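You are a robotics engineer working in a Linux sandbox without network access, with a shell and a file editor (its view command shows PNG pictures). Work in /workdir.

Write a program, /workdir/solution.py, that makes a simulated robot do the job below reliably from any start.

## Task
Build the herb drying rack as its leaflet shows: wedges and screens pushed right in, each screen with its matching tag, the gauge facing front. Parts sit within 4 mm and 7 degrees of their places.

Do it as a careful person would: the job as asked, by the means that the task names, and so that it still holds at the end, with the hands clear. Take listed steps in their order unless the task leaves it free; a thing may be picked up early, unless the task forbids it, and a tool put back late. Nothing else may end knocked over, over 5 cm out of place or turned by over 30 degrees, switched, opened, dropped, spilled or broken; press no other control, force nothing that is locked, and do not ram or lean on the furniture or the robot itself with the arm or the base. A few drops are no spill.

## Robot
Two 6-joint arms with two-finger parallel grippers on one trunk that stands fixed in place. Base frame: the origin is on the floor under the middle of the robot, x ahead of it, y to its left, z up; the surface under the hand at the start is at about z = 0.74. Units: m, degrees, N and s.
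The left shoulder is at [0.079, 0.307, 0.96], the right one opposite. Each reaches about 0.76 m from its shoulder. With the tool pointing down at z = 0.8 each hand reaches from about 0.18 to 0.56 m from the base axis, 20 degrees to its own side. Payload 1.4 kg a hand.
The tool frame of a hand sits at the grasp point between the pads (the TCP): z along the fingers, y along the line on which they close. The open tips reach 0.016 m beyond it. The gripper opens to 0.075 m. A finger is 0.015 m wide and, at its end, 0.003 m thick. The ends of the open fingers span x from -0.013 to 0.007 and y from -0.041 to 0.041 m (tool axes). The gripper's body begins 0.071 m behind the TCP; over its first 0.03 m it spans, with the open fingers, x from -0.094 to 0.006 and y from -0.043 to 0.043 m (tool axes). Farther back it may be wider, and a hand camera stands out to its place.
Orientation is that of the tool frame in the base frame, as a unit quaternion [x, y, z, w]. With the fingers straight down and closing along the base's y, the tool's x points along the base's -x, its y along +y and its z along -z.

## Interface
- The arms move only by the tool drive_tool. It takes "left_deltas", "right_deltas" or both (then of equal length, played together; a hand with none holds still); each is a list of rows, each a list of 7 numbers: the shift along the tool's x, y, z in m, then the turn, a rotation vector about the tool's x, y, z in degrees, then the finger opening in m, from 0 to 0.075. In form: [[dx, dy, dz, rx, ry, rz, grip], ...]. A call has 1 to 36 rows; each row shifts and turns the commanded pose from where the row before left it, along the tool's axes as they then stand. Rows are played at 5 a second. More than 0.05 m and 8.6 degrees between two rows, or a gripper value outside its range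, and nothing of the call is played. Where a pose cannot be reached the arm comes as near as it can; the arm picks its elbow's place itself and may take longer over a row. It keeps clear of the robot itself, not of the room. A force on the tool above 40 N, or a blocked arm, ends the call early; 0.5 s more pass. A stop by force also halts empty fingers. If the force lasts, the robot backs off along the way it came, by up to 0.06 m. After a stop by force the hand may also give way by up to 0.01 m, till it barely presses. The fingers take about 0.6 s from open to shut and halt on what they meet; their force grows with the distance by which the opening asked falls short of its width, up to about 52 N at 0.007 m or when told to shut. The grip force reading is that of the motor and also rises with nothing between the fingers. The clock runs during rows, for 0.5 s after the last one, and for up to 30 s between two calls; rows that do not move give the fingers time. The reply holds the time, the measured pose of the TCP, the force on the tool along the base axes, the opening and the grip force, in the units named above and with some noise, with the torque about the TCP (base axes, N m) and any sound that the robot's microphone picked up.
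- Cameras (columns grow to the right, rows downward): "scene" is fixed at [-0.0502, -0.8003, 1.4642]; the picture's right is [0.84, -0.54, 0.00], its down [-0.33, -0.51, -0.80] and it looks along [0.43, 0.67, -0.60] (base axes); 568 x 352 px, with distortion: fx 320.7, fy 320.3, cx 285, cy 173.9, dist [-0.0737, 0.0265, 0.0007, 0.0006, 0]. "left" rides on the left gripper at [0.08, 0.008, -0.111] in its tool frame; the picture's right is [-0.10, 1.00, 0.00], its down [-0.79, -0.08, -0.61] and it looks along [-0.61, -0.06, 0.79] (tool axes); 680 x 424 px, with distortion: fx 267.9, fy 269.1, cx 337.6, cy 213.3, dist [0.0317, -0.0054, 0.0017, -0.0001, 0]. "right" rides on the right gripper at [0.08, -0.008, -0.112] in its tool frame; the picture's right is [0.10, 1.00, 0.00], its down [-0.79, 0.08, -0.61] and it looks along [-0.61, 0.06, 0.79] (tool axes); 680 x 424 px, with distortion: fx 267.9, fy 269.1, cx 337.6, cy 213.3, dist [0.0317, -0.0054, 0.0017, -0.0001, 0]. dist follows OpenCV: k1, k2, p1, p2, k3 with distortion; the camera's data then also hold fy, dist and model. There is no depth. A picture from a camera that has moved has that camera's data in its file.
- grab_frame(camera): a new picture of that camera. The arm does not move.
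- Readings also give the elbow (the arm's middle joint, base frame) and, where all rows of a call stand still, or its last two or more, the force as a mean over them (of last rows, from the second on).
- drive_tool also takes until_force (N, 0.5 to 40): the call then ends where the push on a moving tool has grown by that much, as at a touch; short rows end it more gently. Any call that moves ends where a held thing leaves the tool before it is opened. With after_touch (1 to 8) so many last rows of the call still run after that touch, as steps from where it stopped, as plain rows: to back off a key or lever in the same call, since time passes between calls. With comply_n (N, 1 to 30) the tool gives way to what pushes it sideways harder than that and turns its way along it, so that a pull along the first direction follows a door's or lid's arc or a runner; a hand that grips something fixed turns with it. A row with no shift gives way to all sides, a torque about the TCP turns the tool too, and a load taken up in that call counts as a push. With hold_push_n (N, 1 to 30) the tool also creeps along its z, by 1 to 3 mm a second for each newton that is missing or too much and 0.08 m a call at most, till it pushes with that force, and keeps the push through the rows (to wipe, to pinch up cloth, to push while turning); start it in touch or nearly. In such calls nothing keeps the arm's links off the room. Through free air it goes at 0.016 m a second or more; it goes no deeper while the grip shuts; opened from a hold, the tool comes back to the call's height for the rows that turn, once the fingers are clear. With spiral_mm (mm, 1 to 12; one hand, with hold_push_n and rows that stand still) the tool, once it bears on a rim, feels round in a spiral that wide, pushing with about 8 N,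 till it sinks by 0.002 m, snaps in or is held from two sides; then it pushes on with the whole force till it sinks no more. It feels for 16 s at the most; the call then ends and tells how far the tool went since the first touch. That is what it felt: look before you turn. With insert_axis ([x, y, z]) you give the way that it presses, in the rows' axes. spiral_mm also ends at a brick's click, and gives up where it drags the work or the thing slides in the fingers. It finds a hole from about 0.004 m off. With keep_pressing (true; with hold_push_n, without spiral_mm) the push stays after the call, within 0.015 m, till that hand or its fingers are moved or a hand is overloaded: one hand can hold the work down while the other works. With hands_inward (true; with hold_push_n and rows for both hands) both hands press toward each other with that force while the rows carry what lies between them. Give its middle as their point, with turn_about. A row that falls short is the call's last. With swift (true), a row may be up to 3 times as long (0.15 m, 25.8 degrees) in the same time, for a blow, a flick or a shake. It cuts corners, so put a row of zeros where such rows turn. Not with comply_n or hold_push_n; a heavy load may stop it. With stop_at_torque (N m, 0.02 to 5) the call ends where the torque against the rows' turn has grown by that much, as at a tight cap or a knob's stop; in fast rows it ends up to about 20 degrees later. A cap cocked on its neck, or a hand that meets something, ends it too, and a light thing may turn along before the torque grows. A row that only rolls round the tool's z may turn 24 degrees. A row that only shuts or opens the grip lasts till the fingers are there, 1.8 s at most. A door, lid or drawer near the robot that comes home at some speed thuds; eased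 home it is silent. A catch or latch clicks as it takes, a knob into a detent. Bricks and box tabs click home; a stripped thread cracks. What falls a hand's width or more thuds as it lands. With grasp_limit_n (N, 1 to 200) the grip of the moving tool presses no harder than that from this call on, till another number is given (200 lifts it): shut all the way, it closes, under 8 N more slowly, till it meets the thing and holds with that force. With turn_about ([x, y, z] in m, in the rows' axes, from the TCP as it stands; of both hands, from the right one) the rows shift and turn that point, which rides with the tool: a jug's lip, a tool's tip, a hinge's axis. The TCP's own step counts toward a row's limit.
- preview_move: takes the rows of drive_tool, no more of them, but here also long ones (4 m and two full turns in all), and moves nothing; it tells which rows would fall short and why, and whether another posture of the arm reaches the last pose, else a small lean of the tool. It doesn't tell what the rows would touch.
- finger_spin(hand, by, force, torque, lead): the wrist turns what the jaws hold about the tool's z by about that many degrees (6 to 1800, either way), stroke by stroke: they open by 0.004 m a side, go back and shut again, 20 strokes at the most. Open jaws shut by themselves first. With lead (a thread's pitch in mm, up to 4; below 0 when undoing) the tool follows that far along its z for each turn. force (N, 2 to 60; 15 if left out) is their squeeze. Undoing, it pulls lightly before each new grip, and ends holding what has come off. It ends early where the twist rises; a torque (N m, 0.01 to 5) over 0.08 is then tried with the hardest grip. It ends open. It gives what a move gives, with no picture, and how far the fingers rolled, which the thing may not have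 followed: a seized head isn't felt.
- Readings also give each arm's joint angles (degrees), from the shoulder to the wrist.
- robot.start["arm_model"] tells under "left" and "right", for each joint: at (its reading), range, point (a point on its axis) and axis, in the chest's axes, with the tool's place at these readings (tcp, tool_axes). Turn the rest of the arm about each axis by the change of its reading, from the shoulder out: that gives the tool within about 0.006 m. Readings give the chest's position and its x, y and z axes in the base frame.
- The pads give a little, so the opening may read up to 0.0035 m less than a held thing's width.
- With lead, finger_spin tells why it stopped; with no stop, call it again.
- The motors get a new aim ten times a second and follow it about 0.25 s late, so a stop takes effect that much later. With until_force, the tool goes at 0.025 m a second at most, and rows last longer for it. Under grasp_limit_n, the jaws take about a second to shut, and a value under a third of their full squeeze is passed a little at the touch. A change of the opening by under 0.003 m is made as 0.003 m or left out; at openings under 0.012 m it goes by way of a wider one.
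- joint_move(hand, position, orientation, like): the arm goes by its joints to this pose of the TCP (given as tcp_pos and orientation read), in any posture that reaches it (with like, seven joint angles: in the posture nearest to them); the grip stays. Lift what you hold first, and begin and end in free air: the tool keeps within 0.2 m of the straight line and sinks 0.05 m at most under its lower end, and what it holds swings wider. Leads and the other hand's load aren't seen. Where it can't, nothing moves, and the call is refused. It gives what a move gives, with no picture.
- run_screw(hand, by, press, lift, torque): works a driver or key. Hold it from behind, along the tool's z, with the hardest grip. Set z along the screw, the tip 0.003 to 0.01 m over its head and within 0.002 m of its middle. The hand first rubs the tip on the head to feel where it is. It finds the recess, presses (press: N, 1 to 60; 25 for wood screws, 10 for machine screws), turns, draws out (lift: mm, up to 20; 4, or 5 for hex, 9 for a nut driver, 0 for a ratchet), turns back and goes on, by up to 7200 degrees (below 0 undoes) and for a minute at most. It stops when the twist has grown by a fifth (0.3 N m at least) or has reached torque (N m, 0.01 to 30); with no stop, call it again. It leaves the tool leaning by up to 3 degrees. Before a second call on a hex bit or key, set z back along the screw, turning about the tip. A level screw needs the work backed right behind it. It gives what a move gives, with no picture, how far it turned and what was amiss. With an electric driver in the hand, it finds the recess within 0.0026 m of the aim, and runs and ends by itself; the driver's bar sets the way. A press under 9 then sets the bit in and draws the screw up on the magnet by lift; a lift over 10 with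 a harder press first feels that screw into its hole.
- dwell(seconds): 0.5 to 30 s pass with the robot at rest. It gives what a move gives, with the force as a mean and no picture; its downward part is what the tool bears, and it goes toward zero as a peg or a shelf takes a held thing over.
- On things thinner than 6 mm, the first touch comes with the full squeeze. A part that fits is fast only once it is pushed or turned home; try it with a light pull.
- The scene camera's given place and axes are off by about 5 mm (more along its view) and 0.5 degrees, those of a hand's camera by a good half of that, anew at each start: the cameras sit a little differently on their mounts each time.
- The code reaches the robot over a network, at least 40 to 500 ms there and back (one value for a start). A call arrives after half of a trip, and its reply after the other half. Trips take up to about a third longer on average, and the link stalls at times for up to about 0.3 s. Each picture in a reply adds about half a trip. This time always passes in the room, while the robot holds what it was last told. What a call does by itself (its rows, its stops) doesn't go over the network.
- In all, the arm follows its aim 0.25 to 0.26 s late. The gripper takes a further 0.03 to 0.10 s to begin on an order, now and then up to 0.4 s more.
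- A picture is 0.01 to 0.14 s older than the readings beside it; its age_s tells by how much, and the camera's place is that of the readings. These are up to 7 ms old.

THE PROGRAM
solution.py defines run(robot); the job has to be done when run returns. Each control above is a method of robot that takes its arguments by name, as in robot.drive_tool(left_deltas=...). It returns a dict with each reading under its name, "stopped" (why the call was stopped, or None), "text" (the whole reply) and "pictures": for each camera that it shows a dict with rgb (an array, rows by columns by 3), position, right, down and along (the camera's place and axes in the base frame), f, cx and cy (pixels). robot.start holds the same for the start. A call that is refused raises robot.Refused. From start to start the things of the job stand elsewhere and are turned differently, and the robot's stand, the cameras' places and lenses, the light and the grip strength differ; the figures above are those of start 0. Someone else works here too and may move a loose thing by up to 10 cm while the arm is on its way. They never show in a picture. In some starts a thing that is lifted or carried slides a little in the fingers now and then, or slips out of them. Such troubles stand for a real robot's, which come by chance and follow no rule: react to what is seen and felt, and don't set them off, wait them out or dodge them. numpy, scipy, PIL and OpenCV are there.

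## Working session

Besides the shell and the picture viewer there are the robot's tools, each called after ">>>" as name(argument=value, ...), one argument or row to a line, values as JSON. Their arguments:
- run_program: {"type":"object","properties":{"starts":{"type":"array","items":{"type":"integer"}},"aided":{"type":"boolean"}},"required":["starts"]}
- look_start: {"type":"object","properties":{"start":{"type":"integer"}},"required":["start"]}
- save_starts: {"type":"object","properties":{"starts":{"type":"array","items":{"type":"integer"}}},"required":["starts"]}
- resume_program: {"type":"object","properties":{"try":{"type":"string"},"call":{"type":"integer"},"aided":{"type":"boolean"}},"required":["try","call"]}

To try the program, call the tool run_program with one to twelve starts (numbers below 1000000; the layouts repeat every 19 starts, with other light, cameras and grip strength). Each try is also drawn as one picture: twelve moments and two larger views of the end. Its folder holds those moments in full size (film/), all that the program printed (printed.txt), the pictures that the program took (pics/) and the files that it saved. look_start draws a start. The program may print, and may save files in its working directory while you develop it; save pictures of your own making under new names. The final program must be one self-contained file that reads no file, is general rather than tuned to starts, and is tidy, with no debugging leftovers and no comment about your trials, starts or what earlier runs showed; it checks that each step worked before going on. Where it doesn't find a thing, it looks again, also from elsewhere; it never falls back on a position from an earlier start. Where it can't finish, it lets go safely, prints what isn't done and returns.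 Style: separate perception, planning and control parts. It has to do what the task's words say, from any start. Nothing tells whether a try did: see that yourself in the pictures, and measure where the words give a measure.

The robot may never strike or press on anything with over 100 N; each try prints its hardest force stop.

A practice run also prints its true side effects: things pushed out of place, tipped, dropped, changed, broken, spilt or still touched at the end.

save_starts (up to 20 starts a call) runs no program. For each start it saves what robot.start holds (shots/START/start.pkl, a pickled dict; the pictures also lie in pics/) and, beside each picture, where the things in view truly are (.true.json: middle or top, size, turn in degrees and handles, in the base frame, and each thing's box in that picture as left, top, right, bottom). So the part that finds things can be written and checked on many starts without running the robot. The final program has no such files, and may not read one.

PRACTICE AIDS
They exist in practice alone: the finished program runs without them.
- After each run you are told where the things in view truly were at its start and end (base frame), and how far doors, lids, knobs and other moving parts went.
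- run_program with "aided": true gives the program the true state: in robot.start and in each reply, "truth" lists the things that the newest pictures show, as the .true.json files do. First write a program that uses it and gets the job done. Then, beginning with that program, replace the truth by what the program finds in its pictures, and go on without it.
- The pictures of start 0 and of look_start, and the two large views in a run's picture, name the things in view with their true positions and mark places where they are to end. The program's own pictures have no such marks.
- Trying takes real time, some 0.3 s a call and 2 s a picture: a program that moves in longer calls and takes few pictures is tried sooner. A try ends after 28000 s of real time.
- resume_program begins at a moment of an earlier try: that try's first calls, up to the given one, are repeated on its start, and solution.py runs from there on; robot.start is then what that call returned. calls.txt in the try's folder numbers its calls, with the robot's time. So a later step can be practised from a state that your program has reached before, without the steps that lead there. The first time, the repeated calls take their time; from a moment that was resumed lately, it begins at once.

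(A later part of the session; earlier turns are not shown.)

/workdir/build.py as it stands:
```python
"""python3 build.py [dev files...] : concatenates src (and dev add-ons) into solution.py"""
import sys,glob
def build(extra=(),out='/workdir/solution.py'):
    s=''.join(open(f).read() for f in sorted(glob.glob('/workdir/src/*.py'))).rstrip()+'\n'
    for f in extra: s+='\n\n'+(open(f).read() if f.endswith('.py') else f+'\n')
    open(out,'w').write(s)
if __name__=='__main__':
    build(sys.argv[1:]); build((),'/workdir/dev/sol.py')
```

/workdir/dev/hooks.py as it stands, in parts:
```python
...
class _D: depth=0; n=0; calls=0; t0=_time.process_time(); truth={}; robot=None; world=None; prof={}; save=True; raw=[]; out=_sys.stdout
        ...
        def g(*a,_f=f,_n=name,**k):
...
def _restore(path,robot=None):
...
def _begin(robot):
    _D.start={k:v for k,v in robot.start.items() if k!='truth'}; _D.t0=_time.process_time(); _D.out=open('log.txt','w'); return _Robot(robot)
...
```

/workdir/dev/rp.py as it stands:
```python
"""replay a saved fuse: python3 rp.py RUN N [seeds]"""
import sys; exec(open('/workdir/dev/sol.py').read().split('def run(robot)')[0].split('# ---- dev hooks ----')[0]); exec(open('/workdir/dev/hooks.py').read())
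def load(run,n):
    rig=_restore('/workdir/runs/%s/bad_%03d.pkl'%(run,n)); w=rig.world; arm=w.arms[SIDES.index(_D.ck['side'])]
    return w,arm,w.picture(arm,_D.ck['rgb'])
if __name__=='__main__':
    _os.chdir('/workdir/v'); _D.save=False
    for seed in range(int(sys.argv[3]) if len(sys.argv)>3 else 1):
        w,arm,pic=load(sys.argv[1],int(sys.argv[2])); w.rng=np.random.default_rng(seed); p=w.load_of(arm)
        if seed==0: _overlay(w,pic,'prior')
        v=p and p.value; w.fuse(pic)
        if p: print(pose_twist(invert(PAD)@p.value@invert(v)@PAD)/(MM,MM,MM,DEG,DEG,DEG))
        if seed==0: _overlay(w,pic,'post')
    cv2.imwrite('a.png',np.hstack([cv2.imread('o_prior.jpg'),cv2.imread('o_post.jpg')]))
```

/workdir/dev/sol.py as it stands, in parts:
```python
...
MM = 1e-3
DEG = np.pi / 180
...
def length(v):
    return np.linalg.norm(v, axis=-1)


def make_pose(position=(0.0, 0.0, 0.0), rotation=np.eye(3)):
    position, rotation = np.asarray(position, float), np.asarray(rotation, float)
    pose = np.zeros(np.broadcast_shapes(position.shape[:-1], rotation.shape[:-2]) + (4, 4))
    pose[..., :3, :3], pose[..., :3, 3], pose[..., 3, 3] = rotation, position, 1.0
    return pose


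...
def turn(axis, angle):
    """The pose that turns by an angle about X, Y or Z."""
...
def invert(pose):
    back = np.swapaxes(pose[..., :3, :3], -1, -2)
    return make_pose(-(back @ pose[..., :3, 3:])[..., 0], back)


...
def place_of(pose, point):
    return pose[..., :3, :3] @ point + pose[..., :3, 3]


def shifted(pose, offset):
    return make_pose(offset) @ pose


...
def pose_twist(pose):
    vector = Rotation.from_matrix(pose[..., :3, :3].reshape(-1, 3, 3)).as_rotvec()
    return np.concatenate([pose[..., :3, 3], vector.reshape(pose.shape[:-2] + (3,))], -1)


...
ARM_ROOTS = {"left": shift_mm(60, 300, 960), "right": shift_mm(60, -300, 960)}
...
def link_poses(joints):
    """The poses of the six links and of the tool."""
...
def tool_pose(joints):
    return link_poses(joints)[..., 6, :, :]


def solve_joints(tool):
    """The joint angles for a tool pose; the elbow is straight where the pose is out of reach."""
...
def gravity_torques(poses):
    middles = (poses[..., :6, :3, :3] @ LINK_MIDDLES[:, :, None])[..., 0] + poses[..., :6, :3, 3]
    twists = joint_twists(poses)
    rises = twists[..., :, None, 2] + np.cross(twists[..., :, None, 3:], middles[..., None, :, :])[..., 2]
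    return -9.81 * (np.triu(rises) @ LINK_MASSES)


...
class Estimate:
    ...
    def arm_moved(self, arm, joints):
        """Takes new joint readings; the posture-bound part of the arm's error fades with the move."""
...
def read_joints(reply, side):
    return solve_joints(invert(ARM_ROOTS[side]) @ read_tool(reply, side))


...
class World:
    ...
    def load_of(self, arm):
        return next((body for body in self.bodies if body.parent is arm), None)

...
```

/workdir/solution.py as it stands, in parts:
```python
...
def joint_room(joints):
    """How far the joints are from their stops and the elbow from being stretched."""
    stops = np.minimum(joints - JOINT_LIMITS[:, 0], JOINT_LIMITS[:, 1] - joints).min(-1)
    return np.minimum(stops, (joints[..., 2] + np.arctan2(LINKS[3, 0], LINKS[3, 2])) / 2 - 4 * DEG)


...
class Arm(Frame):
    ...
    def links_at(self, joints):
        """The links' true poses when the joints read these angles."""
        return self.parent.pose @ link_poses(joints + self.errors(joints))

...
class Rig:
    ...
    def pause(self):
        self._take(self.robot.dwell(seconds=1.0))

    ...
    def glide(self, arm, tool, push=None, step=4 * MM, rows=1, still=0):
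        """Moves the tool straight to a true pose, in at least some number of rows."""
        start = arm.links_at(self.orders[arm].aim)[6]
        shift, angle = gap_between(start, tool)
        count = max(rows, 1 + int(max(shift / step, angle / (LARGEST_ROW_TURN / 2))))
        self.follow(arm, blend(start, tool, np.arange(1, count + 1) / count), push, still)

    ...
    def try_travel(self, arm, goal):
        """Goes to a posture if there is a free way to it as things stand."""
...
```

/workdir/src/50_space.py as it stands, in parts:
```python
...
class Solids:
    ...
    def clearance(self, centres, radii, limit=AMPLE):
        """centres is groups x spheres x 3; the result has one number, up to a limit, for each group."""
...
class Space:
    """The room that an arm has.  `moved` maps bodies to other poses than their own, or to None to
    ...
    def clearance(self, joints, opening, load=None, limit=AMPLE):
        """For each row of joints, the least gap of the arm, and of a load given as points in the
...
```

```bash
cd /workdir/dev; export OMP_NUM_THREADS=1 OPENBLAS_NUM_THREADS=1; cat > t39.py <<'E'
import sys; exec(open('/workdir/dev/rp.py').read().split("if __name__")[0])
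_os.chdir('/workdir/v'); _D.save=False
w,arm,pic=load('038_start7',159); g=w.load_of(arm); R0=w.robot.pose
true=make_pose(np.array([.428,-.1376,.752]))@turn(Z,-1*DEG)
for run in ('039','040'):
  for rep,t in _pickle.load(open('/workdir/runs/%s_start7/exp.pkl'%run,'rb')):
    w.estimate.arm_moved(arm,read_joints(rep,'left'))
    r=(place_of(true,g.centre)-t[0]['centre'])/MM-(0,0,2.5)
    print(arm.joints/DEG,np.array(rep['left_joint angles'])[[0,1,3,4,5,6]]*(-1,1,1,1,1,-1)-(0,0,90,0,90,0)-arm.joints/DEG,'res',r,'tcp',np.array(rep['left_tcp_pos'])/MM,'tq',gravity_torques(link_poses(arm.joints))[1:3],rep['left_force'])
E
python3 t39.py | tr -s ' '
```

```text
[-34.7 48.8 -48.4 32.7 -49.3 30.1] [ 0. -0.1 0.2 -0.1 0. -0.1] res [9.8 1.5 3.2] tcp [ 497.7 -139.3 1051.9] tq [11.2 5.6] [1.5, -0.5, -0.2]
[-34.6 50.6 -56.9 39.1 -49.3 30.3] [ 0.1 0.2 -0.4 0.2 0. 0.1] res [13.8 1.4 2.9] tcp [ 497.3 -136.8 1074.6] tq [11.2 5.4] [-5.1, 3.0, -2.8]
[-34.4 43.4 -50.6 41.3 -49.7 31.2] [ 0. 0. -0.1 0.1 0.1 0. ] res [9.5 1.1 2.6] tcp [ 475.4 -120.6 1099.7] tq [10.5 5.4] [-3.5, 0.9, -2.9]
[-34.1 27. -23.8 31.2 -49.7 31.3] [ 0. 0. -0.1 0.2 -0. -0. ] res [-0.9 -1.7 0.3] tcp [ 436.4 -90.3 1097.9] tq [9. 5.6] [1.4, -1.7, 0.6]
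[-33.6 14.7 -7.2 27.4 -50.4 31.9] [-0. 0. 0.1 -0.1 0.1 0. ] res [-0.1 0. -0. ] tcp [ 396.3 -59. 1099. ] tq [7.6 5.7] [1.5, -1.0, 0.1]
[-37.1 7.4 3.8 15. -34.3 19.2] [-0. 0. -0. 0. 0. 0.] res [-0.1 0. 0. ] tcp [ 397.2 -57.3 1098.8] tq [6.8 5.9] [1.6, -0.2, -0.1]
[-42.2 3.5 9.4 9.6 -16.2 10.5] [ 0. -0.1 0.1 -0.1 0.1 -0. ] res [ 0.7 -0.7 0.6] tcp [ 396.6 -57.9 1096.8] tq [6.4 5.9] [1.1, -0.8, 0.5]
[-48. 2.6 10.7 8.2 2.8 2.7] [ 0. -0.1 0. -0. 0.1 -0.1] res [ 0.6 -0.3 -0. ] tcp [ 396.3 -58.3 1096.8] tq [6.3 6. ] [1.4, -1.2, 0.7]
[-53.7 4.1 8.5 10.1 22.2 -5. ] [ 0. 0.1 -0.1 0.1 0.1 -0. ] res [ 0.8 -0.7 0.1] tcp [ 395.2 -56.7 1099.7] tq [6.5 5.9] [-2.9, 3.9, -2.2]
[-59.6 12.3 -3.5 21.9 45.5 -19.2] [ 0. -0.1 0.2 -0.2 -0. 0. ] res [1.3 0.6 0. ] tcp [ 396. -58.5 1101.4] tq [7.3 5.8] [-0.5, 0.9, -0.9]
[-62.6 28.4 -30.8 54.9 62.4 -45.8] [-0. -0.1 0.2 -0.2 0. -0.1] res [ 1.5 0.2 -0.6] tcp [ 395.6 -58.2 1101.6] tq [8.8 5.2] [-1.1, 1.9, -1.6]
[-34.7 48.8 -48.5 32.7 -49.3 30.1] [ 0. -0.1 0.3 -0.1 0. -0.1] res [ 8.1 -0.3 3. ] tcp [ 497.9 -139.3 1051.7] tq [11.2 5.6] [1.1, -0.6, -0.9]
[-34.4 26.9 -24.5 31.7 -49. 31.2] [ 0. 0.1 -0. 0.1 0.1 -0. ] res [-0.8 -0.9 0.2] tcp [ 436.3 -91.5 1101. ] tq [9. 5.6] [1.2, -0.9, -0.6]
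[-34.3 26.6 -33.1 32.6 -49.1 31.5] [-0. -0.1 0.3 -0.4 0.1 -0.1] res [-0.6 -0.6 0.3] tcp [ 442.7 -94.4 1161.3] tq [8.8 5.5] [-1.3, -0.5, -0.5]
[-34. 26.7 -40.5 32.1 -49.4 31.4] [-0.1 0. -0. -0. 0.1 -0.1] res [-0.7 -0.4 -1. ] tcp [ 444.9 -94.4 1214.3] tq [8.6 5.3] [-1.2, 0.3, -2.4]
[-34.1 26.3 -45.6 31.3 -49.1 31.1] [ 0. 0.1 -0. -0. -0.1 0. ] res [-1.2 -0.8 1. ] tcp [ 441.8 -92.7 1255.2] tq [8.4 5.1] [0.7, -0.5, -0.2]
[-34.1 26.9 -53. 32.2 -49.3 31.3] [-0. -0.2 0.5 -0.4 0. -0. ] res [ 0.5 -0.2 1.8] tcp [ 434.9 -88. 1298.3] tq [8.1 4.8] [-0.1, -0.5, 0.3]
[-34. 26.3 -57.7 31.5 -49.2 31.3] [ 0. 0.1 -0.3 0.3 0. 0.1] res [3.4 0.9 1. ] tcp [ 424.4 -80. 1337.5] tq [7.8 4.5] [-5.1, 1.8, -6.5]
[-34.2 26.9 -64.9 32.3 -49.3 31.4] [-0. -0.3 0.5 -0.2 0.3 -0.1] res [4.7 1.6 2.4] tcp [ 409.4 -71.6 1376.4] tq [7.4 4.1] [-1.2, 0.8, -0.5]
[-34.3 8.3 -55.3 30.1 -49.1 31. ] [-0. -0.2 0.3 -0.1 0. -0. ] res [-0.9 2.6 -0.8] tcp [ 314.5 -7.5 1463.4] tq [4.5 3.4] [1.0, -1.6, 3.6]
[-34.2 35. -60.1 32.8 -48.9 31.3] [-0. -0. 0.1 -0.2 -0.1 0. ] res [7.3 1. 3.1] tcp [ 462.6 -106.9 1270.2] tq [9.1 4.8] [-1.8, 1.1, -1.5]
[-34. 43.9 -57.1 30.6 -49.1 31.1] [-0.1 0. -0.1 0.1 0. 0. ] res [10.3 0.6 8.2] tcp [ 501.1 -131.9 1169.3] tq [10.5 5.3] [0.7, -0.9, -0.1]
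[-34.2 43.9 -57.1 30.9 -25.3 31.1] [ 0. 0.1 -0.2 0.2 -0. 0.1] res [10.4 -0.1 9. ] tcp [ 560.6 -101.2 1156.7] tq [10.6 5.4] [2.2, -1.5, 0.0]
[-34.1 44.6 -57.2 30.6 -0.5 31.1] [ 0. 0. -0.1 0.2 -0.1 0. ] res [11.3 -1.4 8.2] tcp [ 608.7 -45.9 1149.7] tq [10.7 5.5] [2.0, -1.4, 0.2]
[-34.2 44.2 -57.2 30.3 24.4 31.2] [-0. 0.1 -0.3 0.1 0.1 0. ] res [11. -2.3 8.5] tcp [ 626.8 23.4 1163. ] tq [10.6 5.4] [4.9, -3.3, 3.0]
[-34.2 40.3 -59.7 32.3 0.1 0.3] [ 0. -0.2 0.5 -0.4 -0.1 0. ] res [11.9 0.8 9.7] tcp [ 578.4 -51.7 1202.4] tq [10. 5.3] [-1.3, 1.2, -0.8]
[-34.2 33.7 -55.9 58.7 -0.1 0.1] [ 0. -0.1 0.1 -0. 0. -0. ] res [11.7 -0.3 6.1] tcp [ 504.2 -2.4 1149.6] tq [9. 4.9] [-2.2, 1.2, -1.4]
[-15.2 34.3 -57.6 59.4 -0.4 0.2] [ 0. -0.1 -0. 0.1 0.1 -0. ] res [15.8 1.2 7.5] tcp [ 578.9 158. 1153.2] tq [9. 4.9] [-0.5, 0.1, -1.6]
[-15.2 34.5 -40.2 59.5 -0.4 0.2] [ 0. 0.1 -0.1 0.2 -0.1 -0. ] res [12.2 -0.6 3.7] tcp [ 555.1 164. 1041.4] tq [9.4 5.3] [0.3, -1.1, 0.6]
```

```bash
cd /workdir/dev; export OMP_NUM_THREADS=1 OPENBLAS_NUM_THREADS=1; cat > t39.py <<'E'
import sys; exec(open('/workdir/dev/rp.py').read().split("if __name__")[0])
_os.chdir('/workdir/v'); _D.save=False
w,arm,pic=load('038_start7',159); g=w.load_of(arm); R0=w.robot.pose
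true=make_pose(np.array([.428,-.1376,.752]))@turn(Z,-1*DEG)
for a in w.arms: print('root',pose_twist(invert(ARM_ROOTS[a.side])@true@a.parent.pose)/(MM,MM,MM,DEG,DEG,DEG), 'camera',a.camera.value[:3,3]/MM)
for run in ('039','040'):
  for rep,t in _pickle.load(open('/workdir/runs/%s_start7/exp.pkl'%run,'rb')):
    w.estimate.arm_moved(arm,read_joints(rep,'left'))
    r=(place_of(true,g.centre)-t[0]['centre'])-2.5*MM*Z
    P=invert(ARM_ROOTS['left'])@true@arm.pose
    print(arm.joints/DEG,'res',r/MM,'dq model',(solve_joints(P)-arm.joints)/DEG,'dq true',(solve_joints(shifted(P,-r))-arm.joints)/DEG)
E
python3 t39.py | tr -s ' '
```

```text
root [24.1 4.2 -4. 0.1 -1.3 -1.2] camera [ 84.9 9. -113.8]
root [-5. 4.1 -2. 0. -1.1 -1.2] camera [ 79.8 -9.9 -114.7]
[-34.7 48.8 -48.4 32.7 -49.3 30.1] res [9.8 1.5 3.2] dq model [ 1.2 15. -27.8 20.3 -0.8 2.8] dq true [ 0.5 4.9 -7.1 9.2 -0.2 2.1]
[-34.6 50.6 -56.9 39.1 -49.3 30.3] res [13.8 1.4 2.9] dq model [ 1. 10.9 -19.3 15.9 -0.8 2.7] dq true [ 0.1 3.9 -5.5 8.3 -0. 1.8]
[-34.4 43.4 -50.6 41.3 -49.7 31.2] res [9.5 1.1 2.6] dq model [ 0.9 14.1 -25.6 19.1 -0.8 2.8] dq true [ 0.2 4.8 -7. 9.1 -0.2 2.1]
[-34.1 27. -23.8 31.2 -49.7 31.3] res [-0.9 -1.7 0.3] dq model [ 1.1 5.2 -7. 9.5 -0.9 3. ] dq true [ 1.3 5.2 -7. 9.6 -1. 3.2]
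[-33.6 14.7 -7.2 27.4 -50.4 31.9] res [-0.1 0. -0. ] dq model [ 1.3 4.3 -4.9 8.3 -1. 3.2] dq true [ 1.3 4.4 -4.9 8.3 -1. 3.2]
[-37.1 7.4 3.8 15. -34.3 19.2] res [-0.1 0. 0. ] dq model [ 1.8 3.7 -3.3 6.4 -1.5 2.6] dq true [ 1.8 3.7 -3.3 6.4 -1.5 2.6]
[-42.2 3.5 9.4 9.6 -16.2 10.5] res [ 0.7 -0.7 0.6] dq model [ 2. 3.2 -2.3 5.2 -1.9 2.3] dq true [ 2.1 3. -1.9 5.1 -1.9 2.3]
[-48. 2.6 10.7 8.2 2.8 2.7] res [ 0.6 -0.3 -0. ] dq model [ 2.3 2.8 -1.5 4.3 -2.2 2.4] dq true [ 2.2 2.7 -1.3 4.3 -2.2 2.4]
[-53.7 4.1 8.5 10.1 22.2 -5. ] res [ 0.8 -0.7 0.1] dq model [ 2.4 2.4 -0.7 3.3 -2.3 2.7] dq true [ 2.3 2.1 -0.4 3.2 -2.3 2.7]
[-59.6 12.3 -3.5 21.9 45.5 -19.2] res [1.3 0.6 0. ] dq model [ 2.3 1.7 0.3 1.4 -2. 3.7] dq true [ 2. 1.7 0.4 1.6 -1.8 3.5]
[-62.6 28.4 -30.8 54.9 62.4 -45.8] res [ 1.5 0.2 -0.6] dq model [ 2. 0.4 2.3 -1.8 -1. 5.9] dq true [ 1.9 0.4 2.2 -1.3 -0.8 5.6]
[-34.7 48.8 -48.5 32.7 -49.3 30.1] res [ 8.1 -0.3 3. ] dq model [ 0.9 15. -27.8 20.3 -0.8 2.8] dq true [ 0.5 5.3 -8. 9.9 -0.4 2.3]
[-34.4 26.9 -24.5 31.7 -49. 31.2] res [-0.8 -0.9 0.2] dq model [ 1.1 5.2 -7. 9.4 -0.9 2.9] dq true [ 1.2 5.3 -7.1 9.5 -1. 3.1]
[-34.3 26.6 -33.1 32.6 -49.1 31.5] res [-0.6 -0.6 0.3] dq model [ 1. 5.6 -7.8 9.6 -1.1 2.7] dq true [ 1.1 5.6 -7.8 9.6 -1.2 2.8]
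[-34. 26.7 -40.5 32.1 -49.4 31.4] res [-0.7 -0.4 -1. ] dq model [ 1. 6.2 -9. 10. -1.3 2.5] dq true [ 1.1 6.6 -10. 10.6 -1.4 2.5]
[-34.1 26.3 -45.6 31.3 -49.1 31.1] res [-1.2 -0.8 1. ] dq model [ 1.1 6.7 -10. 10.3 -1.4 2.2] dq true [ 1.2 6.7 -9.7 10.1 -1.6 2.3]
[-34.1 26.9 -53. 32.2 -49.3 31.3] res [ 0.5 -0.2 1.8] dq model [ 1. 9.1 -14.8 12.6 -1.6 2. ] dq true [ 1. 7.1 -10.6 10.4 -1.6 2. ]
[-34. 26.3 -57.7 31.5 -49.2 31.3] res [3.4 0.9 1. ] dq model [ 1. 10.9 -18.5 14.3 -1.8 1.8] dq true [ 0.6 7.8 -12.3 11.2 -1.4 1.7]
[-34.2 26.9 -64.9 32.3 -49.3 31.4] res [4.7 1.6 2.4] dq model [ 1.1 7.4 -11.3 10.4 -2. 1.5] dq true [ 0.5 7.3 -11.3 10.5 -1.4 1.5]
[-34.3 8.3 -55.3 30.1 -49.1 31. ] res [-0.9 2.6 -0.8] dq model [ 1.7 3.4 -3. 5.4 -2.7 0.8] dq true [ 1.3 4.8 -5.4 6.5 -2.3 1. ]
[-34.2 35. -60.1 32.8 -48.9 31.3] res [7.3 1. 3.1] dq model [ 1. 9.7 -16.1 13.4 -1.5 2. ] dq true [ 0.4 6.3 -9.6 10. -0.9 1.8]
[-34. 43.9 -57.1 30.6 -49.1 31.1] res [10.3 0.6 8.2] dq model [ 0.9 11. -19.1 15.4 -1.2 2.3] dq true [ 0.2 2.9 -2. 6. -0.5 1.9]
[-34.2 43.9 -57.1 30.9 -25.3 31.1] res [10.4 -0.1 9. ] dq model [ 1. 11.1 -19.2 14.4 -1.2 1.7] dq true [ 0.4 1.9 0.1 4.1 -0.6 1.4]
[-34.1 44.6 -57.2 30.6 -0.5 31.1] res [11.3 -1.4 8.2] dq model [ 0.9 11. -19.1 13.7 -1.3 1.6] dq true [ 0.3 1. 1.7 3. -0.8 1.4]
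[-34.2 44.2 -57.2 30.3 24.4 31.2] res [11. -2.3 8.5] dq model [ 1. 11.1 -19. 13. -1.5 1.7] dq true [ 0.5 0.5 2.9 1.8 -1. 1.5]
[-34.2 40.3 -59.7 32.3 0.1 0.3] res [11.9 0.8 9.7] dq model [ 1. 9.9 -16.6 12.3 -1.4 1.5] dq true [ 0.1 -0. 4.1 1.6 -0.6 1.2]
[-34.2 33.7 -55.9 58.7 -0.1 0.1] res [11.7 -0.3 6.1] dq model [ 1.2 11.8 -20.3 14.1 -1. 2. ] dq true [ 0.3 0.3 2.6 2.6 -0.4 1.4]
[-15.2 34.3 -57.6 59.4 -0.4 0.2] res [15.8 1.2 7.5] dq model [ 0.4 11.1 -18.6 12.9 -0.8 1.3] dq true [-0.3 -0.7 4.4 1.7 -0.3 0.8]
[-15.2 34.5 -40.2 59.5 -0.4 0.2] res [12.2 -0.6 3.7] dq model [ 0.5 8. -12.5 9.8 -0.5 1.4] dq true [ 0.2 2.3 -1.9 4.9 -0.3 1.1]
```

```bash
cd /workdir/dev; export OMP_NUM_THREADS=1 OPENBLAS_NUM_THREADS=1; cat > t40.py <<'E'
import sys; exec(open('/workdir/dev/rp.py').read().split("if __name__")[0])
from scipy.optimize import least_squares
_os.chdir('/workdir/v'); _D.save=False
w,arm,pic=load('038_start7',159); g=w.load_of(arm); R0=w.robot.pose
true=make_pose(np.array([.428,-.1376,.752]))@turn(Z,-1*DEG)
rows=[r for run in ('039','040') for r in _pickle.load(open('/workdir/runs/%s_start7/exp.pkl'%run,'rb'))]
Q=np.array([(np.array(r['left_joint angles'])[[0,1,3,4,5,6]]*(-1,1,1,1,1,-1)-(0,0,90,0,90,0))*DEG for r,t in rows]); T=np.array([t[0]['centre'] for r,t in rows])
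inhand=place_of(g.value,g.shape.centre)+(2.3*MM,0,1*MM)
def pred(x,Q): return np.array([place_of(ARM_ROOTS['left']@tool_pose(q+x),inhand) for q in Q])
for name,idx in (('all',np.arange(len(Q))),('last',np.arange(len(Q)-9,len(Q)))):
    s=least_squares(lambda x:np.r_[((pred(x,Q[idx])-T[idx])/MM).ravel(),x/DEG*0.02],np.zeros(6))
    print(name,s.x/DEG); print(((pred(s.x,Q)-T)/MM).T)
E
python3 t40.py | tr -s ' '
```

```text
all [ 0.6 3.4 -3.4 6.4 -0.5 2.2]
[[ 0.7 5.9 3.2 -5.5 -3.9 -5.2 -4.5 -5.6 -6.3 -8.3 -10.8 0.7 -5.4 -4.1 -3.4 -3.6 -1.3 2.9 4.5 0.1 3.7 5.1 3.7 3.5 1.3 4.3 1.8 3.2 -2.1]
 [ 1.3 3. 2.4 -3.3 -3.5 -5.4 -5.9 -6.1 -6.4 -4.5 -3. 1.3 -2.3 -1.9 -1. -1.4 -0.1 1.9 1.8 -0.3 1.4 2.4 3.2 4.8 4.9 4.9 2.7 8.8 5.3]
 [ -2.4 -3. -2. -0.8 0.7 2.4 4.1 3.9 2.3 1.2 -2.2 -2.4 -1.8 -1.2 -3.2 -1.4 -0.7 -1.4 -0.8 0.6 -0.7 3. 3.3 1.3 1.8 2.4 0.5 0.1 -2.4]]
last [ 0.4 6.1 -9. 10. -0.7 -0.1]
[[ -2.5 1.2 -0.4 -5.2 -1.7 -2.1 -1.3 -2.7 -3.6 -6.2 -10.1 -2.5 -5.3 -5.2 -5.6 -6.4 -4.7 -0.9 0.2 -2.8 -0.7 0.7 -0.3 0.5 -0.2 1.2 -1.5 1.2 -1.3]
 [ -2.1 0.7 -0.4 -8.4 -9.6 -13.5 -15.7 -17.2 -18.4 -16.4 -11.4 -2.1 -7.4 -6.2 -4.7 -4.7 -2.9 -0.6 -0.4 -2.8 -1. -0.2 -0.6 0. -0.4 -0.1 -1.6 3.7 -0.4]
 [ -1.9 -3.3 -1.3 3.4 7.6 10.3 12.5 12.2 10.2 7.7 1.2 -1.9 2.3 1.8 -1.5 -0.7 -1.3 -3.1 -3.9 -0.9 -2.6 1.8 1.4 -1.3 -0.9 0.9 0.8 0.1 0.4]]
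```

```bash
cd /workdir; cat db; sed -n 110,175p dev/hooks.py | cut -c1-260; ls dev/*.py | tr '\n' ' '
```

```text
#!/bin/bash
# dev build: db [checkpoint] [extra settings]
cd /workdir; ck=None; [ -n "$1" ] && [ "$1" != - ] && ck="'$(ls /workdir/runs/$1)'"
python3 build.py dev/hooks.py dev/traces.py dev/run_steps.py "CK=$ck;STEPS=14;${2:-pass}" && tail -1 solution.py && python3 -c "import ast;ast.parse(open('/workdir/solution.py').read())"
    w.searching=False; w.disturbed=True; e.covariance=d["cov"]; _D.calls=d['calls']; _D.n=d['n']
    for b,k in zip(w.bodies,d['known']): b.known=k
    for p,s in zip(w.parts,d['seats']):
        if s is not None: p.seat=w.seats[s]; w.seats[s].part=p; w.seats[s].done=True
    for p in w.parts:
        if p.name=='top bar' and p.pose[2,2]<0: p.value=p.value@shift_mm(z=8)@turn(X,np.pi)@shift_mm(z=-8)
    class R: start=d['start']
    rig=Rig(R,w); rig.robot=robot
    for a,(j,h,o,c,g) in zip(w.arms,d['arms']):
        a.joints,a.heading_drift,a.opening=j,h,o
        if g is None: vars(rig.orders[a]).update(c)
        else: rig.orders[a].restart(solve_joints(invert(ARM_ROOTS[a.side])@c)); rig.orders[a].opening=g
    for p,g in zip(w.parts,d.get('grips',[])): p.grip=g and Grips(**g)
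    return rig
def _begin(robot):
    _D.start={k:v for k,v in robot.start.items() if k!='truth'}; _D.t0=_time.process_time(); _D.out=open('log.txt','w'); return _Robot(robot)
def _keep_start(): _pickle.dump(_D.start,open('start.pkl','wb'))
KEEP_ALL=False
_trace(Scout,'find_board','scan','examine','find')
_trace(Rig,'park')
_trace(None,'lying_places','ranked_views','plan_path',quiet=True); _trace(World,'fuse','picture',quiet=True)
dev/data.py dev/e1.py dev/e10.py dev/e11.py dev/e12.py dev/e2.py dev/e3.py dev/e4.py dev/e5.py dev/e6.py dev/e7.py dev/e8.py dev/e9.py dev/ed.py dev/explib.py dev/g1.py dev/g2.py dev/g3.py dev/g4.py dev/g5.py dev/g6.py dev/g7.py dev/g8.py dev/h1.py dev/hooks.py dev/k1.py dev/k2.py dev/k3.py dev/k4.py dev/k5.py dev/k6.py dev/k7.py dev/kin.py dev/kin2.py dev/lay.py dev/lib0.py dev/lint.py dev/m1.py dev/m2.py dev/m3.py dev/m4.py dev/m5.py dev/meas.py dev/mmodel.py dev/p1.py dev/r1.py dev/rp.py dev/run_data.py dev/run_exp1.py dev/run_exp2.py dev/run_exp3.py dev/run_exp4.py dev/run_exp5.py dev/run_exp6.py dev/run_exp7.py dev/run_steps.py dev/run_survey.py dev/s1.py dev/sh.py dev/show.py dev/sol.py dev/survey1.py dev/survey2.py dev/t1.py dev/t10.py dev/t11.py dev/t12.py dev/t13.py dev/t14.py dev/t2.py dev/t20.py dev/t21.py dev/t22.py dev/t23.py dev/t24.py dev/t25.py dev/t26.py dev/t27.py dev/t28.py dev/t29.py dev/t3.py dev/t30.py dev/t31.py dev/t32.py dev/t33.py dev/t34.py dev/t35.py dev/t36.py dev/t37.py dev/t38.py dev/t39.py dev/t4.py dev/t40.py dev/t5.py dev/t6.py dev/t7.py dev/t8.py dev/t9.py dev/traces.py dev/vis.py dev/x1.py dev/x2.py dev/x3.py dev/zo.py dev/zr.py 
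```

```bash
cd /workdir; cat > dev/run_exp8.py <<'E'
def run(robot):
    robot=_begin(robot); _D.save=False; rig=_restore('/workdir/runs/038_start7/bad_159.pkl',robot); w=rig.world; arm=w.arms[0]; out=[]
    rig.pause()
    rig.glide(arm,shifted(arm.pose,np.array([-20,10,50])*MM))
    rng=np.random.default_rng(5)
    while len(out)<70:
        q=rng.uniform((-65,5,-64,-20,-60,-50),(25,65,-10 if len(out)%4==0 else -30,80,60,50))*DEG
        P=arm.links_at(q)[6]
        if joint_room(q)<2*DEG or not 0.12<P[2,3]<0.5 or Space(w,arm).clearance(q[None],arm.opening).min()<28*MM: continue
        try:
            if not rig.try_travel(arm,q): continue
        except Setback as e: print(e); rig.pause(); continue
        rep=_D.reply; g=robot.grab_frame(camera='left'); t=[t for t in g['truth'] if isinstance(t,dict) and 'gauge' in t['name']]
        out.append(({k:v for k,v in rep.items() if k.startswith(('left','chest'))},t)); _pickle.dump(out,open('exp.pkl','wb'))
        if arm.opening<5*MM: break
E
grep -n "^AMPLE\|^TRAVEL_CL" src/50_space.py; python3 build.py dev/hooks.py dev/run_exp8.py "pass"; tail -3 solution.py
```

```text
5:AMPLE = 40 * MM             # clearances are not told apart beyond this
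6:TRAVEL_CLEARANCE = 15 * MM


pass
```

>>> resume_program(
  try="038_start7",
  call=747,
  aided=true,
)

```text
start 7: the program ran to its end; ended at 2136 s after 162 calls; force stops 0; side effects: dr gauge is still touched; picture: runs/041_start7/film.png
truly, at the start (base frame, m): side frame middle [0.522, 0.252, 0.872], turned -91.0 degrees; side frame middle [0.522, 0.2, 0.872], turned 89.0 degrees; top bar middle [0.475, -0.469, 0.76], turned -1.0 degrees; wedge key middle [0.332, -0.211, 0.764], turned 18.0 degrees; wedge key middle [0.541, -0.531, 0.764], turned -153.0 degrees; humidity gauge middle [0.334, -0.581, 0.758], turned -13.0 degrees; nettle screen middle [0.335, -0.342, 0.76], turned -165.0 degrees; nettle tag middle [0.317, 0.197, 0.771], turned -91.0 degrees; calendula screen middle [0.513, 0.066, 0.76], turned -91.0 degrees; calendula tag middle [0.317, 0.259, 0.771], turned -91.0 degrees; lavender screen middle [0.353, 0.068, 0.76], turned -91.0 degrees; lavender tag middle [0.387, 0.196, 0.771], turned -91.0 degrees; chamomile screen middle [0.508, -0.344, 0.76], turned -91.0 degrees; chamomile tag middle [0.387, 0.258, 0.771], turned -91.0 degrees; teal work board middle [0.428, -0.138, 0.757], turned -91.0 degrees; rack base middle [0.503, -0.139, 0.765], turned -91.0 degrees
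truly, at the end (base frame, m): side frame middle [0.505, -0.069, 0.876], turned -91.0 degrees; side frame middle [0.503, -0.209, 0.876], turned 89.0 degrees; top bar middle [0.504, -0.139, 0.964], turned 90.0 degrees; wedge key middle [0.503, -0.212, 0.985], turned 89.0 degrees; wedge key middle [0.505, -0.067, 0.985], turned -90.0 degrees; humidity gauge middle [0.605, 0.093, 0.877], turned 10.0 degrees; nettle screen middle [0.486, -0.139, 0.808], turned -91.0 degrees; calendula screen middle [0.487, -0.14, 0.846], turned -91.0 degrees; lavender screen middle [0.486, -0.137, 0.884], turned -91.0 degrees; lavender tag middle [0.438, -0.092, 0.895], turned -90.0 degrees; chamomile screen middle [0.485, -0.139, 0.922], turned -92.0 degrees; chamomile tag middle [0.439, -0.093, 0.933], turned -92.0 degrees; rack base middle [0.503, -0.139, 0.765], turned -91.0 degrees; teal work board middle [0.428, -0.138, 0.757], turned -91.0 degrees; herb drying rack leaflet middle [0.746, -0.226, 0.873], turned -86.0 degrees
the left arm was stopped: out of reach
```

```bash
cd /workdir/dev; export OMP_NUM_THREADS=1 OPENBLAS_NUM_THREADS=1; grep -E "TEXT|STOP" ../runs/041_start7/log.txt | cut -c1-250; cat > t41.py <<'E'
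import sys; exec(open('/workdir/dev/rp.py').read().split("if __name__")[0])
from scipy.optimize import least_squares
_os.chdir('/workdir/v'); _D.save=False
w,arm,pic=load('038_start7',159); g=w.load_of(arm); R0=w.robot.pose
true=make_pose(np.array([.428,-.1376,.752]))@turn(Z,-1*DEG)
rows=[r for run in ('039','040','041') for r in _pickle.load(open('/workdir/runs/%s_start7/exp.pkl'%run,'rb')) if r[1]]
Q=np.array([(np.array(r['left_joint angles'])[[0,1,3,4,5,6]]*(-1,1,1,1,1,-1)-(0,0,90,0,90,0))*DEG for r,t in rows]); T=np.array([t[0]['centre'] for r,t in rows])
inhand=place_of(g.value,g.shape.centre)+(2.3*MM,0,1*MM)
M=[]
for rep,t in rows:
    w.estimate.arm_moved(arm,read_joints(rep,'left')); M.append(true@arm.pose)
M=np.array(M); res=(place_of(M,inhand)-T)/MM
if __name__=='__main__':
  for i in 29+np.argsort(Q[29:,2])[::-1]:
    print((Q[i]/DEG).round().astype(int),res[i].round().astype(int),'%.0f'%((solve_joints(invert(ARM_ROOTS['left'])@M[i])-Q[i])[2]/DEG),end=' || ' if i%2 else '\n')
E
python3 t41.py | tr -s ' ' | sed 's/|| /\n/g' | paste - -
```

```text
    8 c843  TEXT left hand out of reach, approached as far as the arm can: row 1 (row 1: the arm is stretched; short by 0.005 m and 2.0 degrees)
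[-15 40 -12 61 -57 -32] [7 4 1] -9 	[ -7 40 -14 0 -45 -15] [3 3 7] -9 
[-55 41 -14 -12 -9 -13] [-1 3 7] -3 	[-24 38 -22 80 -30 -46] [7 3 2] -9 
[ -8 28 -22 0 -13 30] [ 2 -1 2] -8 	[-21 41 -25 33 7 0] [0 0 3] -9 
[-20 46 -27 -18 -55 -35] [3 1 1] -11 	[-27 29 -29 60 -20 -6] [4 0 6] -8 
[-15 48 -31 35 -4 -49] [9 5 8] -12	[-24 24 -32 10 -2 -2] [-1 4 7] -7 
[-17 29 -32 45 7 -35] [2 1 8] -9	[-58 27 -32 31 6 11] [-2 0 6] -2
[-40 35 -33 1 28 -25] [-3 0 3] -6	[-25 35 -35 20 -48 17] [2 2 9] -11
[-18 53 -35 64 -42 39] [14 1 8] -15 	[-55 46 -35 -2 41 -28] [-4 1 7] -4 
[-22 21 -36 76 -51 2] [5 2 5] -9 	[-14 41 -36 12 -59 -28] [9 6 7] -14
[ 1 40 -37 -2 -18 8] [ 4 2 10] -14	[-44 25 -37 31 1 -27] [0 0 1] -5
[-46 45 -38 77 -57 -31] [11 2 1] -11 	[-11 39 -38 -8 8 48] [ 1 -3 7] -13 
[-51 29 -39 56 -47 -34] [6 2 4] -6	[-27 39 -39 37 2 -26] [5 2 9] -11
[ -7 32 -39 -1 48 34] [ 4 -4 7] -12 	[-42 16 -40 78 50 -6] [ 2 -3 6] -1
[-14 23 -40 80 11 -41] [5 2 7] -9	[ 8 15 -41 66 -12 6] [2 0 2] -8 
[-12 51 -41 49 -35 -16] [16 5 9] -20	[-48 30 -41 53 -37 -16] [3 1 5] -7
[-12 20 -41 80 47 30] [ 5 -5 3] -7 	[-11 25 -44 56 -18 -5] [5 2 9] -12 
[-30 48 -44 75 58 23] [5 0 1] -10	[-62 37 -45 23 27 34] [-5 -1 6] -2 
[ 0 33 -45 56 -11 -48] [8 6 8] -17	[-35 40 -46 -10 23 2] [-1 1 8] -12
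[ 4 40 -46 37 -47 -39] [11 8 8] -25	[-20 49 -46 12 -1 -44] [10 2 6] -23 
[-10 21 -46 48 -37 49] [0 2 3] -11	[-63 43 -48 28 39 12] [-5 -2 7] -2
[-61 38 -49 64 -57 6] [1 2 2] -10	[-47 41 -49 51 -37 -3] [7 2 8] -12
[-33 28 -50 48 34 44] [ 0 -1 1] -8	[-45 30 -51 46 2 33] [-3 -1 8] -8
[ -4 57 -51 69 44 -48] [17 5 5] -25 	[ 0 34 -52 68 -59 -30] [14 8 6] -24
[-22 34 -52 73 -27 -24] [12 4 9] -24 	[-37 40 -53 21 48 10] [ 3 -1 9] -14 
[ -4 41 -54 53 25 -8] [14 2 13] -22 	[ 2 63 -55 25 -29 -45] [15 6 10] -22 
[-29 52 -55 44 1 -39] [15 4 10] -21	[-41 41 -55 79 -16 7] [12 0 8] -21 
[-48 45 -55 5 6 2] [1 4 8] -14 	[-19 62 -56 78 -18 33] [23 1 11] -20
[-52 37 -56 30 6 -39] [-2 1 1] -8	[-14 54 -57 13 46 0] [14 2 14] -19 
[-49 56 -58 64 -59 -44] [24 5 2] -18	[ 0 57 -60 -1 2 -35] [12 9 15] -17 
[ -4 35 -60 46 -47 19] [10 3 7] -16	[-34 34 -61 56 17 -26] [ 8 4 11] -15 
[-64 61 -61 64 -16 45] [8 2 1] -15 	[-47 26 -61 75 -16 -32] [3 3 6] -15 
[ 5 52 -61 42 -22 -13] [18 9 15] -15	[-54 49 -62 10 -44 12] [8 7 8] -14
[-14 62 -62 27 18 -1] [19 4 16] -14 	[ -9 48 -63 47 49 -36] [14 4 14] -14 
[-36 35 -64 54 39 -49] [ 7 4 11] -12	[-18 52 -64 4 58 -20] [10 4 15] -12 
[-17 53 -65 31 44 -15] [16 4 15] -11	[-20 51 -74 35 -5 -7] [16 6 17] -2
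```

```bash
cd /workdir/dev; export OMP_NUM_THREADS=1 OPENBLAS_NUM_THREADS=1; cat > t42.py <<'E'
__name__='x'; exec(open('/workdir/dev/t41.py').read())
P=np.array([r['left_tcp_pos'] for r,t in rows]); print('tcp vs joints',np.abs((ARM_ROOTS['left']@tool_pose(Q))[:,:3,3]-P).max(0)/MM)
L=np.einsum('nji,nj->ni',M[:,:3,:3],res)
for k in range(3): print(' '.join('%3d'%v for v in L[29:,k].round()))
print(' '.join('%3d'%v for v in ((solve_joints(invert(ARM_ROOTS['left'])@M)-Q)[29:,2]/DEG).round()))
print(' '.join('%3d'%v for v in res[29:,2].round()))
print(' '.join('%3d'%v for v in np.array([r['left_force'][2] for r,t in rows])[29:].round()))
import glob
fs=sorted(glob.glob('/workdir/runs/041_start7/pics/*left.png'),key=lambda f:int(_os.path.basename(f).split('_')[0]))[-70:]
ims=[cv2.imread(f)[::-1,::-1][180:340,315:385] for f in fs]
cv2.imwrite('a.png',np.vstack([np.hstack(ims[i:i+35]) for i in (0,35)]))
E
python3 t42.py
```

```text
tcp vs joints [0.8 0.7 1.2]
-16  -1   4  -8  -2  -4  -3   0  -3  -1 -10   0  -2  -1 -17  -2  -5 -18  -5  -4  -5  -5 -17 -18 -10  -7  -8  -8 -12  -6  -8 -10  -7 -13 -18 -12  -7 -16  -6 -19 -19 -21 -14 -12 -23 -15 -11  -6  -9  -5 -10 -10 -14 -16  -7  -8  -6  -7 -18 -24  -6  -8  -8  -7  -6  -6  -9 -18  -6 -12
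 -9   0   6  10   1   3   0  -1   2   1  -2  -1   0   2  -7  -2   0  -1   0  -1   0   0  -2   1   8  -1   1   0  -9   1   0   0  -1  -3  -2   2   3  -2  -2  -3   0   9   2  -4   6  16   7   8   1   0   1   4   1  -2   3   2   1   1  -9   3  -1   3   4  -2  -1   0  -1   1  -2  -3
  3   0  -3   1   1   2   0  -2  -1   0   6  -3  -2  -2   2  -3  -5   1  -5  -4  -4  -5  10 -17  -7  -4  -3   0  11  -3  -8  -3  -4   2  12  -5   2  -5  -5  11   2   6   0  -2   9 -13  -9  -9   1  -6  -3   2  -6  -3  -4  -4  -5  -5   6   2  -6  -6  -2  -5  -6  -6   0  -6  -5  -3
-25  -5 -15 -16  -8 -10  -8  -8 -11  -8 -23 -10  -9 -11 -22  -6 -15 -21  -9  -7  -8  -2 -19 -18 -21  -9  -7 -12 -12  -1 -11 -11  -9 -12 -17 -14 -13 -24  -4 -11 -22  -2 -15 -17 -14 -20 -15 -14 -14  -6 -12 -14 -24 -25  -7 -11  -2  -8 -14 -15  -9 -12 -14  -9  -3  -2 -12 -20  -9 -12
  5   1   1   7   2   1   2   1   1   1   6   2   3   3  10   3   6  10   5   5   6   6  14   2   8   7   3   8  15   6   1   9   7  11  15   7   7   6   7  15  13  17  11   8  16  11   8   8   9   4   9  10   9   8   7   9   6   8  14  15   2   8   8   8   7   7   7   9   1   8
  0   0  -1   4   1  -2  -1  -2   0   1  -2   0  -1  -1  -2  -1  -1  -2   0   0   0  -2  -1  -1  -1  -5  -2   0   2  -1  -1  -1   0   0   0  -3  -1  -1   0  -2  -1   0  -1  -1   0   0   0  -3  -1  -2  -1  -1   1   1  -6  -1  -1   1  -2   0  -1  -1   0  -2   0   2   0  -1  -1  -1
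```

View /workdir/v/a.png

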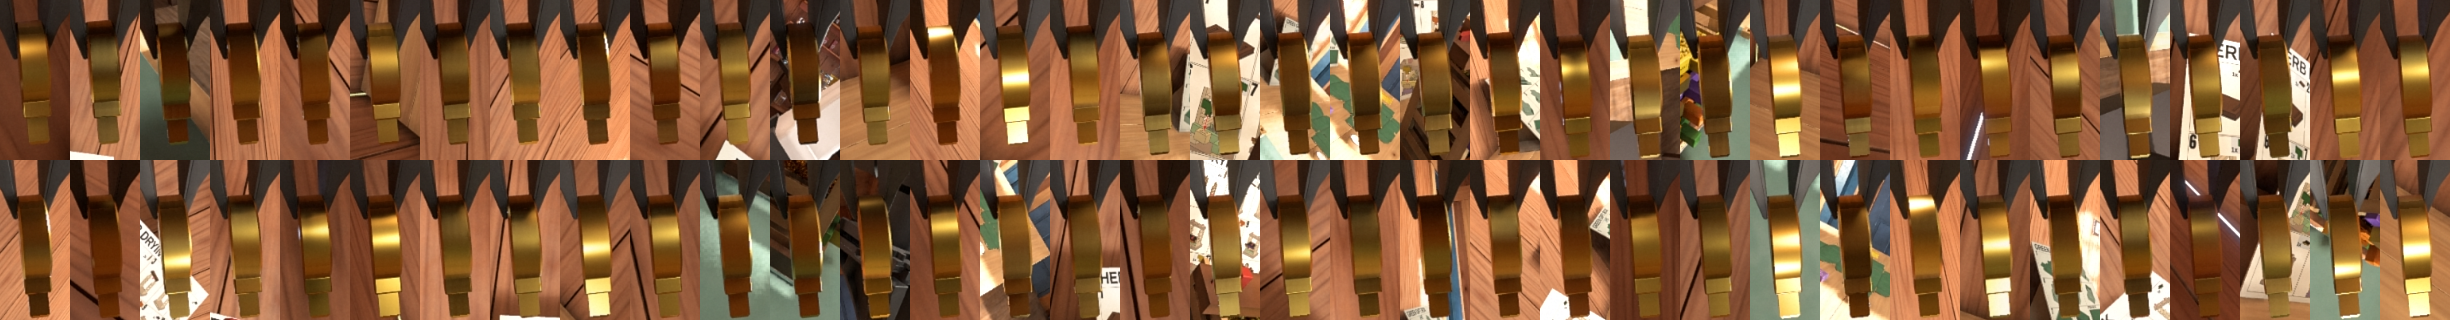

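```bash
cd /workdir/dev; export OMP_NUM_THREADS=1 OPENBLAS_NUM_THREADS=1; cat >> t41.py <<'E'
IH=np.tile(inhand,(len(Q),1)); IH[29+16:]+=np.array([6.3,0,4.7])*MM
res=(np.einsum('nij,nj->ni',M[:,:3,:3],IH)+M[:,:3,3]-T)/MM
E
cat > t42.py <<'E'
__name__='x'; exec(open('/workdir/dev/t41.py').read())
Lk=link_poses(Q); W=Lk[:,3,:3,3]; tq=gravity_torques(Lk)
Rd=ARM_ROOTS['left']@tool_pose(Q); dev=(M-Rd)[:,:3,3]/MM
for i in np.argsort(length(res))[30::2]:
    print((Q[i]/DEG).round().astype(int),'res',res[i].round().astype(int),'tq %.1f'%tq[i,1],'dev',dev[i].round().astype(int),'true',(dev[i]-res[i]).round().astype(int),'j4',(W[i]/MM).round().astype(int),'tcp',(Rd[i,:3,3]/MM).round().astype(int))
E
python3 t42.py | tr -s ' '
```

```text
[-14 23 -40 80 11 -41] res [ 2 -1 0] tq 7.6 dev [ 1 3 -11] true [ -1 4 -10] j4 [328 -80 374] tcp [ 470 205 1104]
[-12 20 -41 80 47 30] res [2 1 0] tq 7.1 dev [ 9 1 -8] true [ 6 0 -8] j4 [312 -67 391] tcp [ 454 355 1186]
[-25 35 -35 20 -48 17] res [2 0 1] tq 9.9 dev [ 11 4 -22] true [ 9 5 -23] j4 [ 377 -174 277] tcp [ 544 -49 1133]
[ 8 15 -41 66 -12 6] res [2 0 2] tq 6.6 dev [ 5 -4 -16] true [ 3 -3 -18] j4 [281 38 415] tcp [ 498 330 1188]
[-61 38 -49 64 -57 6] res [1 2 2] tq 9.5 dev [ 12 14 -18] true [ 11 12 -20] j4 [ 199 -358 316] tcp [ 171 -183 1116]
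[-10 21 -46 48 -37 49] res [0 2 3] tq 7.4 dev [ 10 0 -22] true [ 10 -2 -25] j4 [303 -52 408] tcp [ 547 142 1255]
[-21 41 -25 33 7 0] res [0 0 3] tq 10.4 dev [ 2 5 -16] true [ 1 6 -19] j4 [ 416 -158 192] tcp [599 117 943]
[-47 41 -49 51 -37 -3] res [3 1 1] tq 10.1 dev [ 8 13 -21] true [ 5 11 -22] j4 [ 291 -310 296] tcp [ 361 -169 1084]
[-40 35 -33 1 28 -25] res [-3 0 3] tq 10.1 dev [ 15 1 -29] true [ 18 2 -32] j4 [ 320 -270 268] tcp [ 593 -70 1177]
[-34 26 -58 32 -49 31] res [5 0 1] tq 7.8 dev [ 13 -2 -25] true [ 8 -2 -27] j4 [ 261 -176 416] tcp [ 425 -80 1338]
[-48 45 -55 5 6 2] res [5 1 2] tq 10.8 dev [ 16 -1 -33] true [ 11 -2 -35] j4 [ 289 -327 291] tcp [ 523 -196 1230]
[ -7 32 -39 -1 48 34] res [6 1 2] tq 9.5 dev [ 22 -4 -19] true [ 16 -5 -22] j4 [394 -48 313] tcp [ 640 370 1259]
[-34 27 -64 32 -49 31] res [6 1 3] tq 7.4 dev [ 15 -3 -25] true [ 9 -4 -28] j4 [ 244 -166 434] tcp [ 410 -71 1376]
[-15 48 -31 35 -4 -49] res [7 0 2] tq 11.0 dev [ 3 5 -15] true [ -4 5 -17] j4 [ 451 -119 165] tcp [619 108 919]
[ 0 33 -45 56 -11 -48] res [7 1 3] tq 9.2 dev [ 5 -2 -16] true [ -3 -3 -19] j4 [388 0 335] tcp [ 596 235 1116]
[-64 61 -61 64 -16 45] res [8 2 1] tq 11.6 dev [ 12 23 -18] true [ 4 21 -20] j4 [ 220 -443 190] tcp [ 301 -219 919]
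[-35 49 -48 33 -49 30] res [8 0 3] tq 11.2 dev [ 7 6 -21] true [ -1 7 -24] j4 [ 381 -264 232] tcp [ 498 -139 1051]
[-41 41 -55 79 -16 7] res [8 2 2] tq 9.7 dev [ 4 14 -12] true [ -5 11 -14] j4 [ 314 -276 315] tcp [ 392 -46 1043]
[-34 34 -61 56 17 -26] res [9 2 3] tq 8.9 dev [ 8 6 -22] true [ 0 4 -26] j4 [ 299 -200 383] tcp [ 533 19 1192]
[ 0 34 -52 68 -59 -30] res [9 2 3] tq 8.9 dev [ 9 -1 -9] true [ 0 -3 -12] j4 [384 2 349] tcp [ 505 149 1175]
[-34 43 -51 41 -50 31] res [10 1 3] tq 10.5 dev [ 7 6 -21] true [ -3 5 -23] j4 [ 360 -247 282] tcp [ 476 -120 1100]
[-35 49 -48 33 -49 30] res [10 2 3] tq 11.2 dev [ 9 8 -21] true [ -1 7 -24] j4 [ 381 -264 232] tcp [ 498 -139 1051]
[-20 49 -46 12 -1 -44] res [10 2 6] tq 11.5 dev [ 11 -1 -27] true [ 1 -3 -33] j4 [ 439 -156 224] tcp [ 699 38 1095]
[-34 34 -56 59 0 0] res [11 0 6] tq 9.0 dev [ 6 7 -21] true [ -6 7 -27] j4 [ 306 -208 368] tcp [ 504 -2 1150]
[-29 52 -55 44 1 -39] res [13 1 3] tq 11.4 dev [ 4 7 -21] true [ -9 6 -24] j4 [ 411 -230 232] tcp [ 597 -29 1007]
[-34 51 -57 39 -49 30] res [14 1 3] tq 11.2 dev [ 7 6 -21] true [ -6 5 -24] j4 [ 380 -261 254] tcp [ 498 -136 1074]
[-34 44 -57 31 -25 31] res [11 0 9] tq 10.6 dev [ 10 4 -27] true [ -1 3 -36] j4 [ 354 -241 305] tcp [ 560 -101 1157]
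[-34 45 -57 31 -1 31] res [12 0 8] tq 10.7 dev [ 10 2 -27] true [ -2 3 -35] j4 [ 357 -242 300] tcp [ 608 -46 1150]
[-15 34 -58 60 0 0] res [15 1 8] tq 9.0 dev [ 5 1 -19] true [-10 0 -27] j4 [356 -97 371] tcp [ 579 158 1154]
[ -9 48 -63 47 49 -36] res [16 5 7] tq 10.7 dev [ 11 -2 -17] true [ -5 -7 -24] j4 [433 -70 295] tcp [ 660 313 1115]
[-14 54 -57 13 46 0] res [16 5 7] tq 11.7 dev [ 16 -3 -20] true [ 0 -8 -27] j4 [ 461 -116 229] tcp [ 724 257 1114]
[-18 52 -64 4 58 -20] res [16 5 10] tq 11.1 dev [ 21 -5 -20] true [ 5 -10 -30] j4 [ 430 -141 276] tcp [ 701 230 1223]
[ 0 57 -60 -1 2 -35] res [17 5 10] tq 12.0 dev [ 20 -4 -26] true [ 4 -9 -36] j4 [482 3 218] tcp [ 785 287 1160]
[-20 51 -74 35 -5 -7] res [18 4 10] tq 10.8 dev [ 13 0 -26] true [ -5 -3 -36] j4 [ 399 -148 319] tcp [ 664 56 1189]
[-14 62 -62 27 18 -1] res [20 6 8] tq 12.2 dev [ 9 3 -23] true [-10 -3 -31] j4 [ 481 -123 189] tcp [ 737 179 1008]
```

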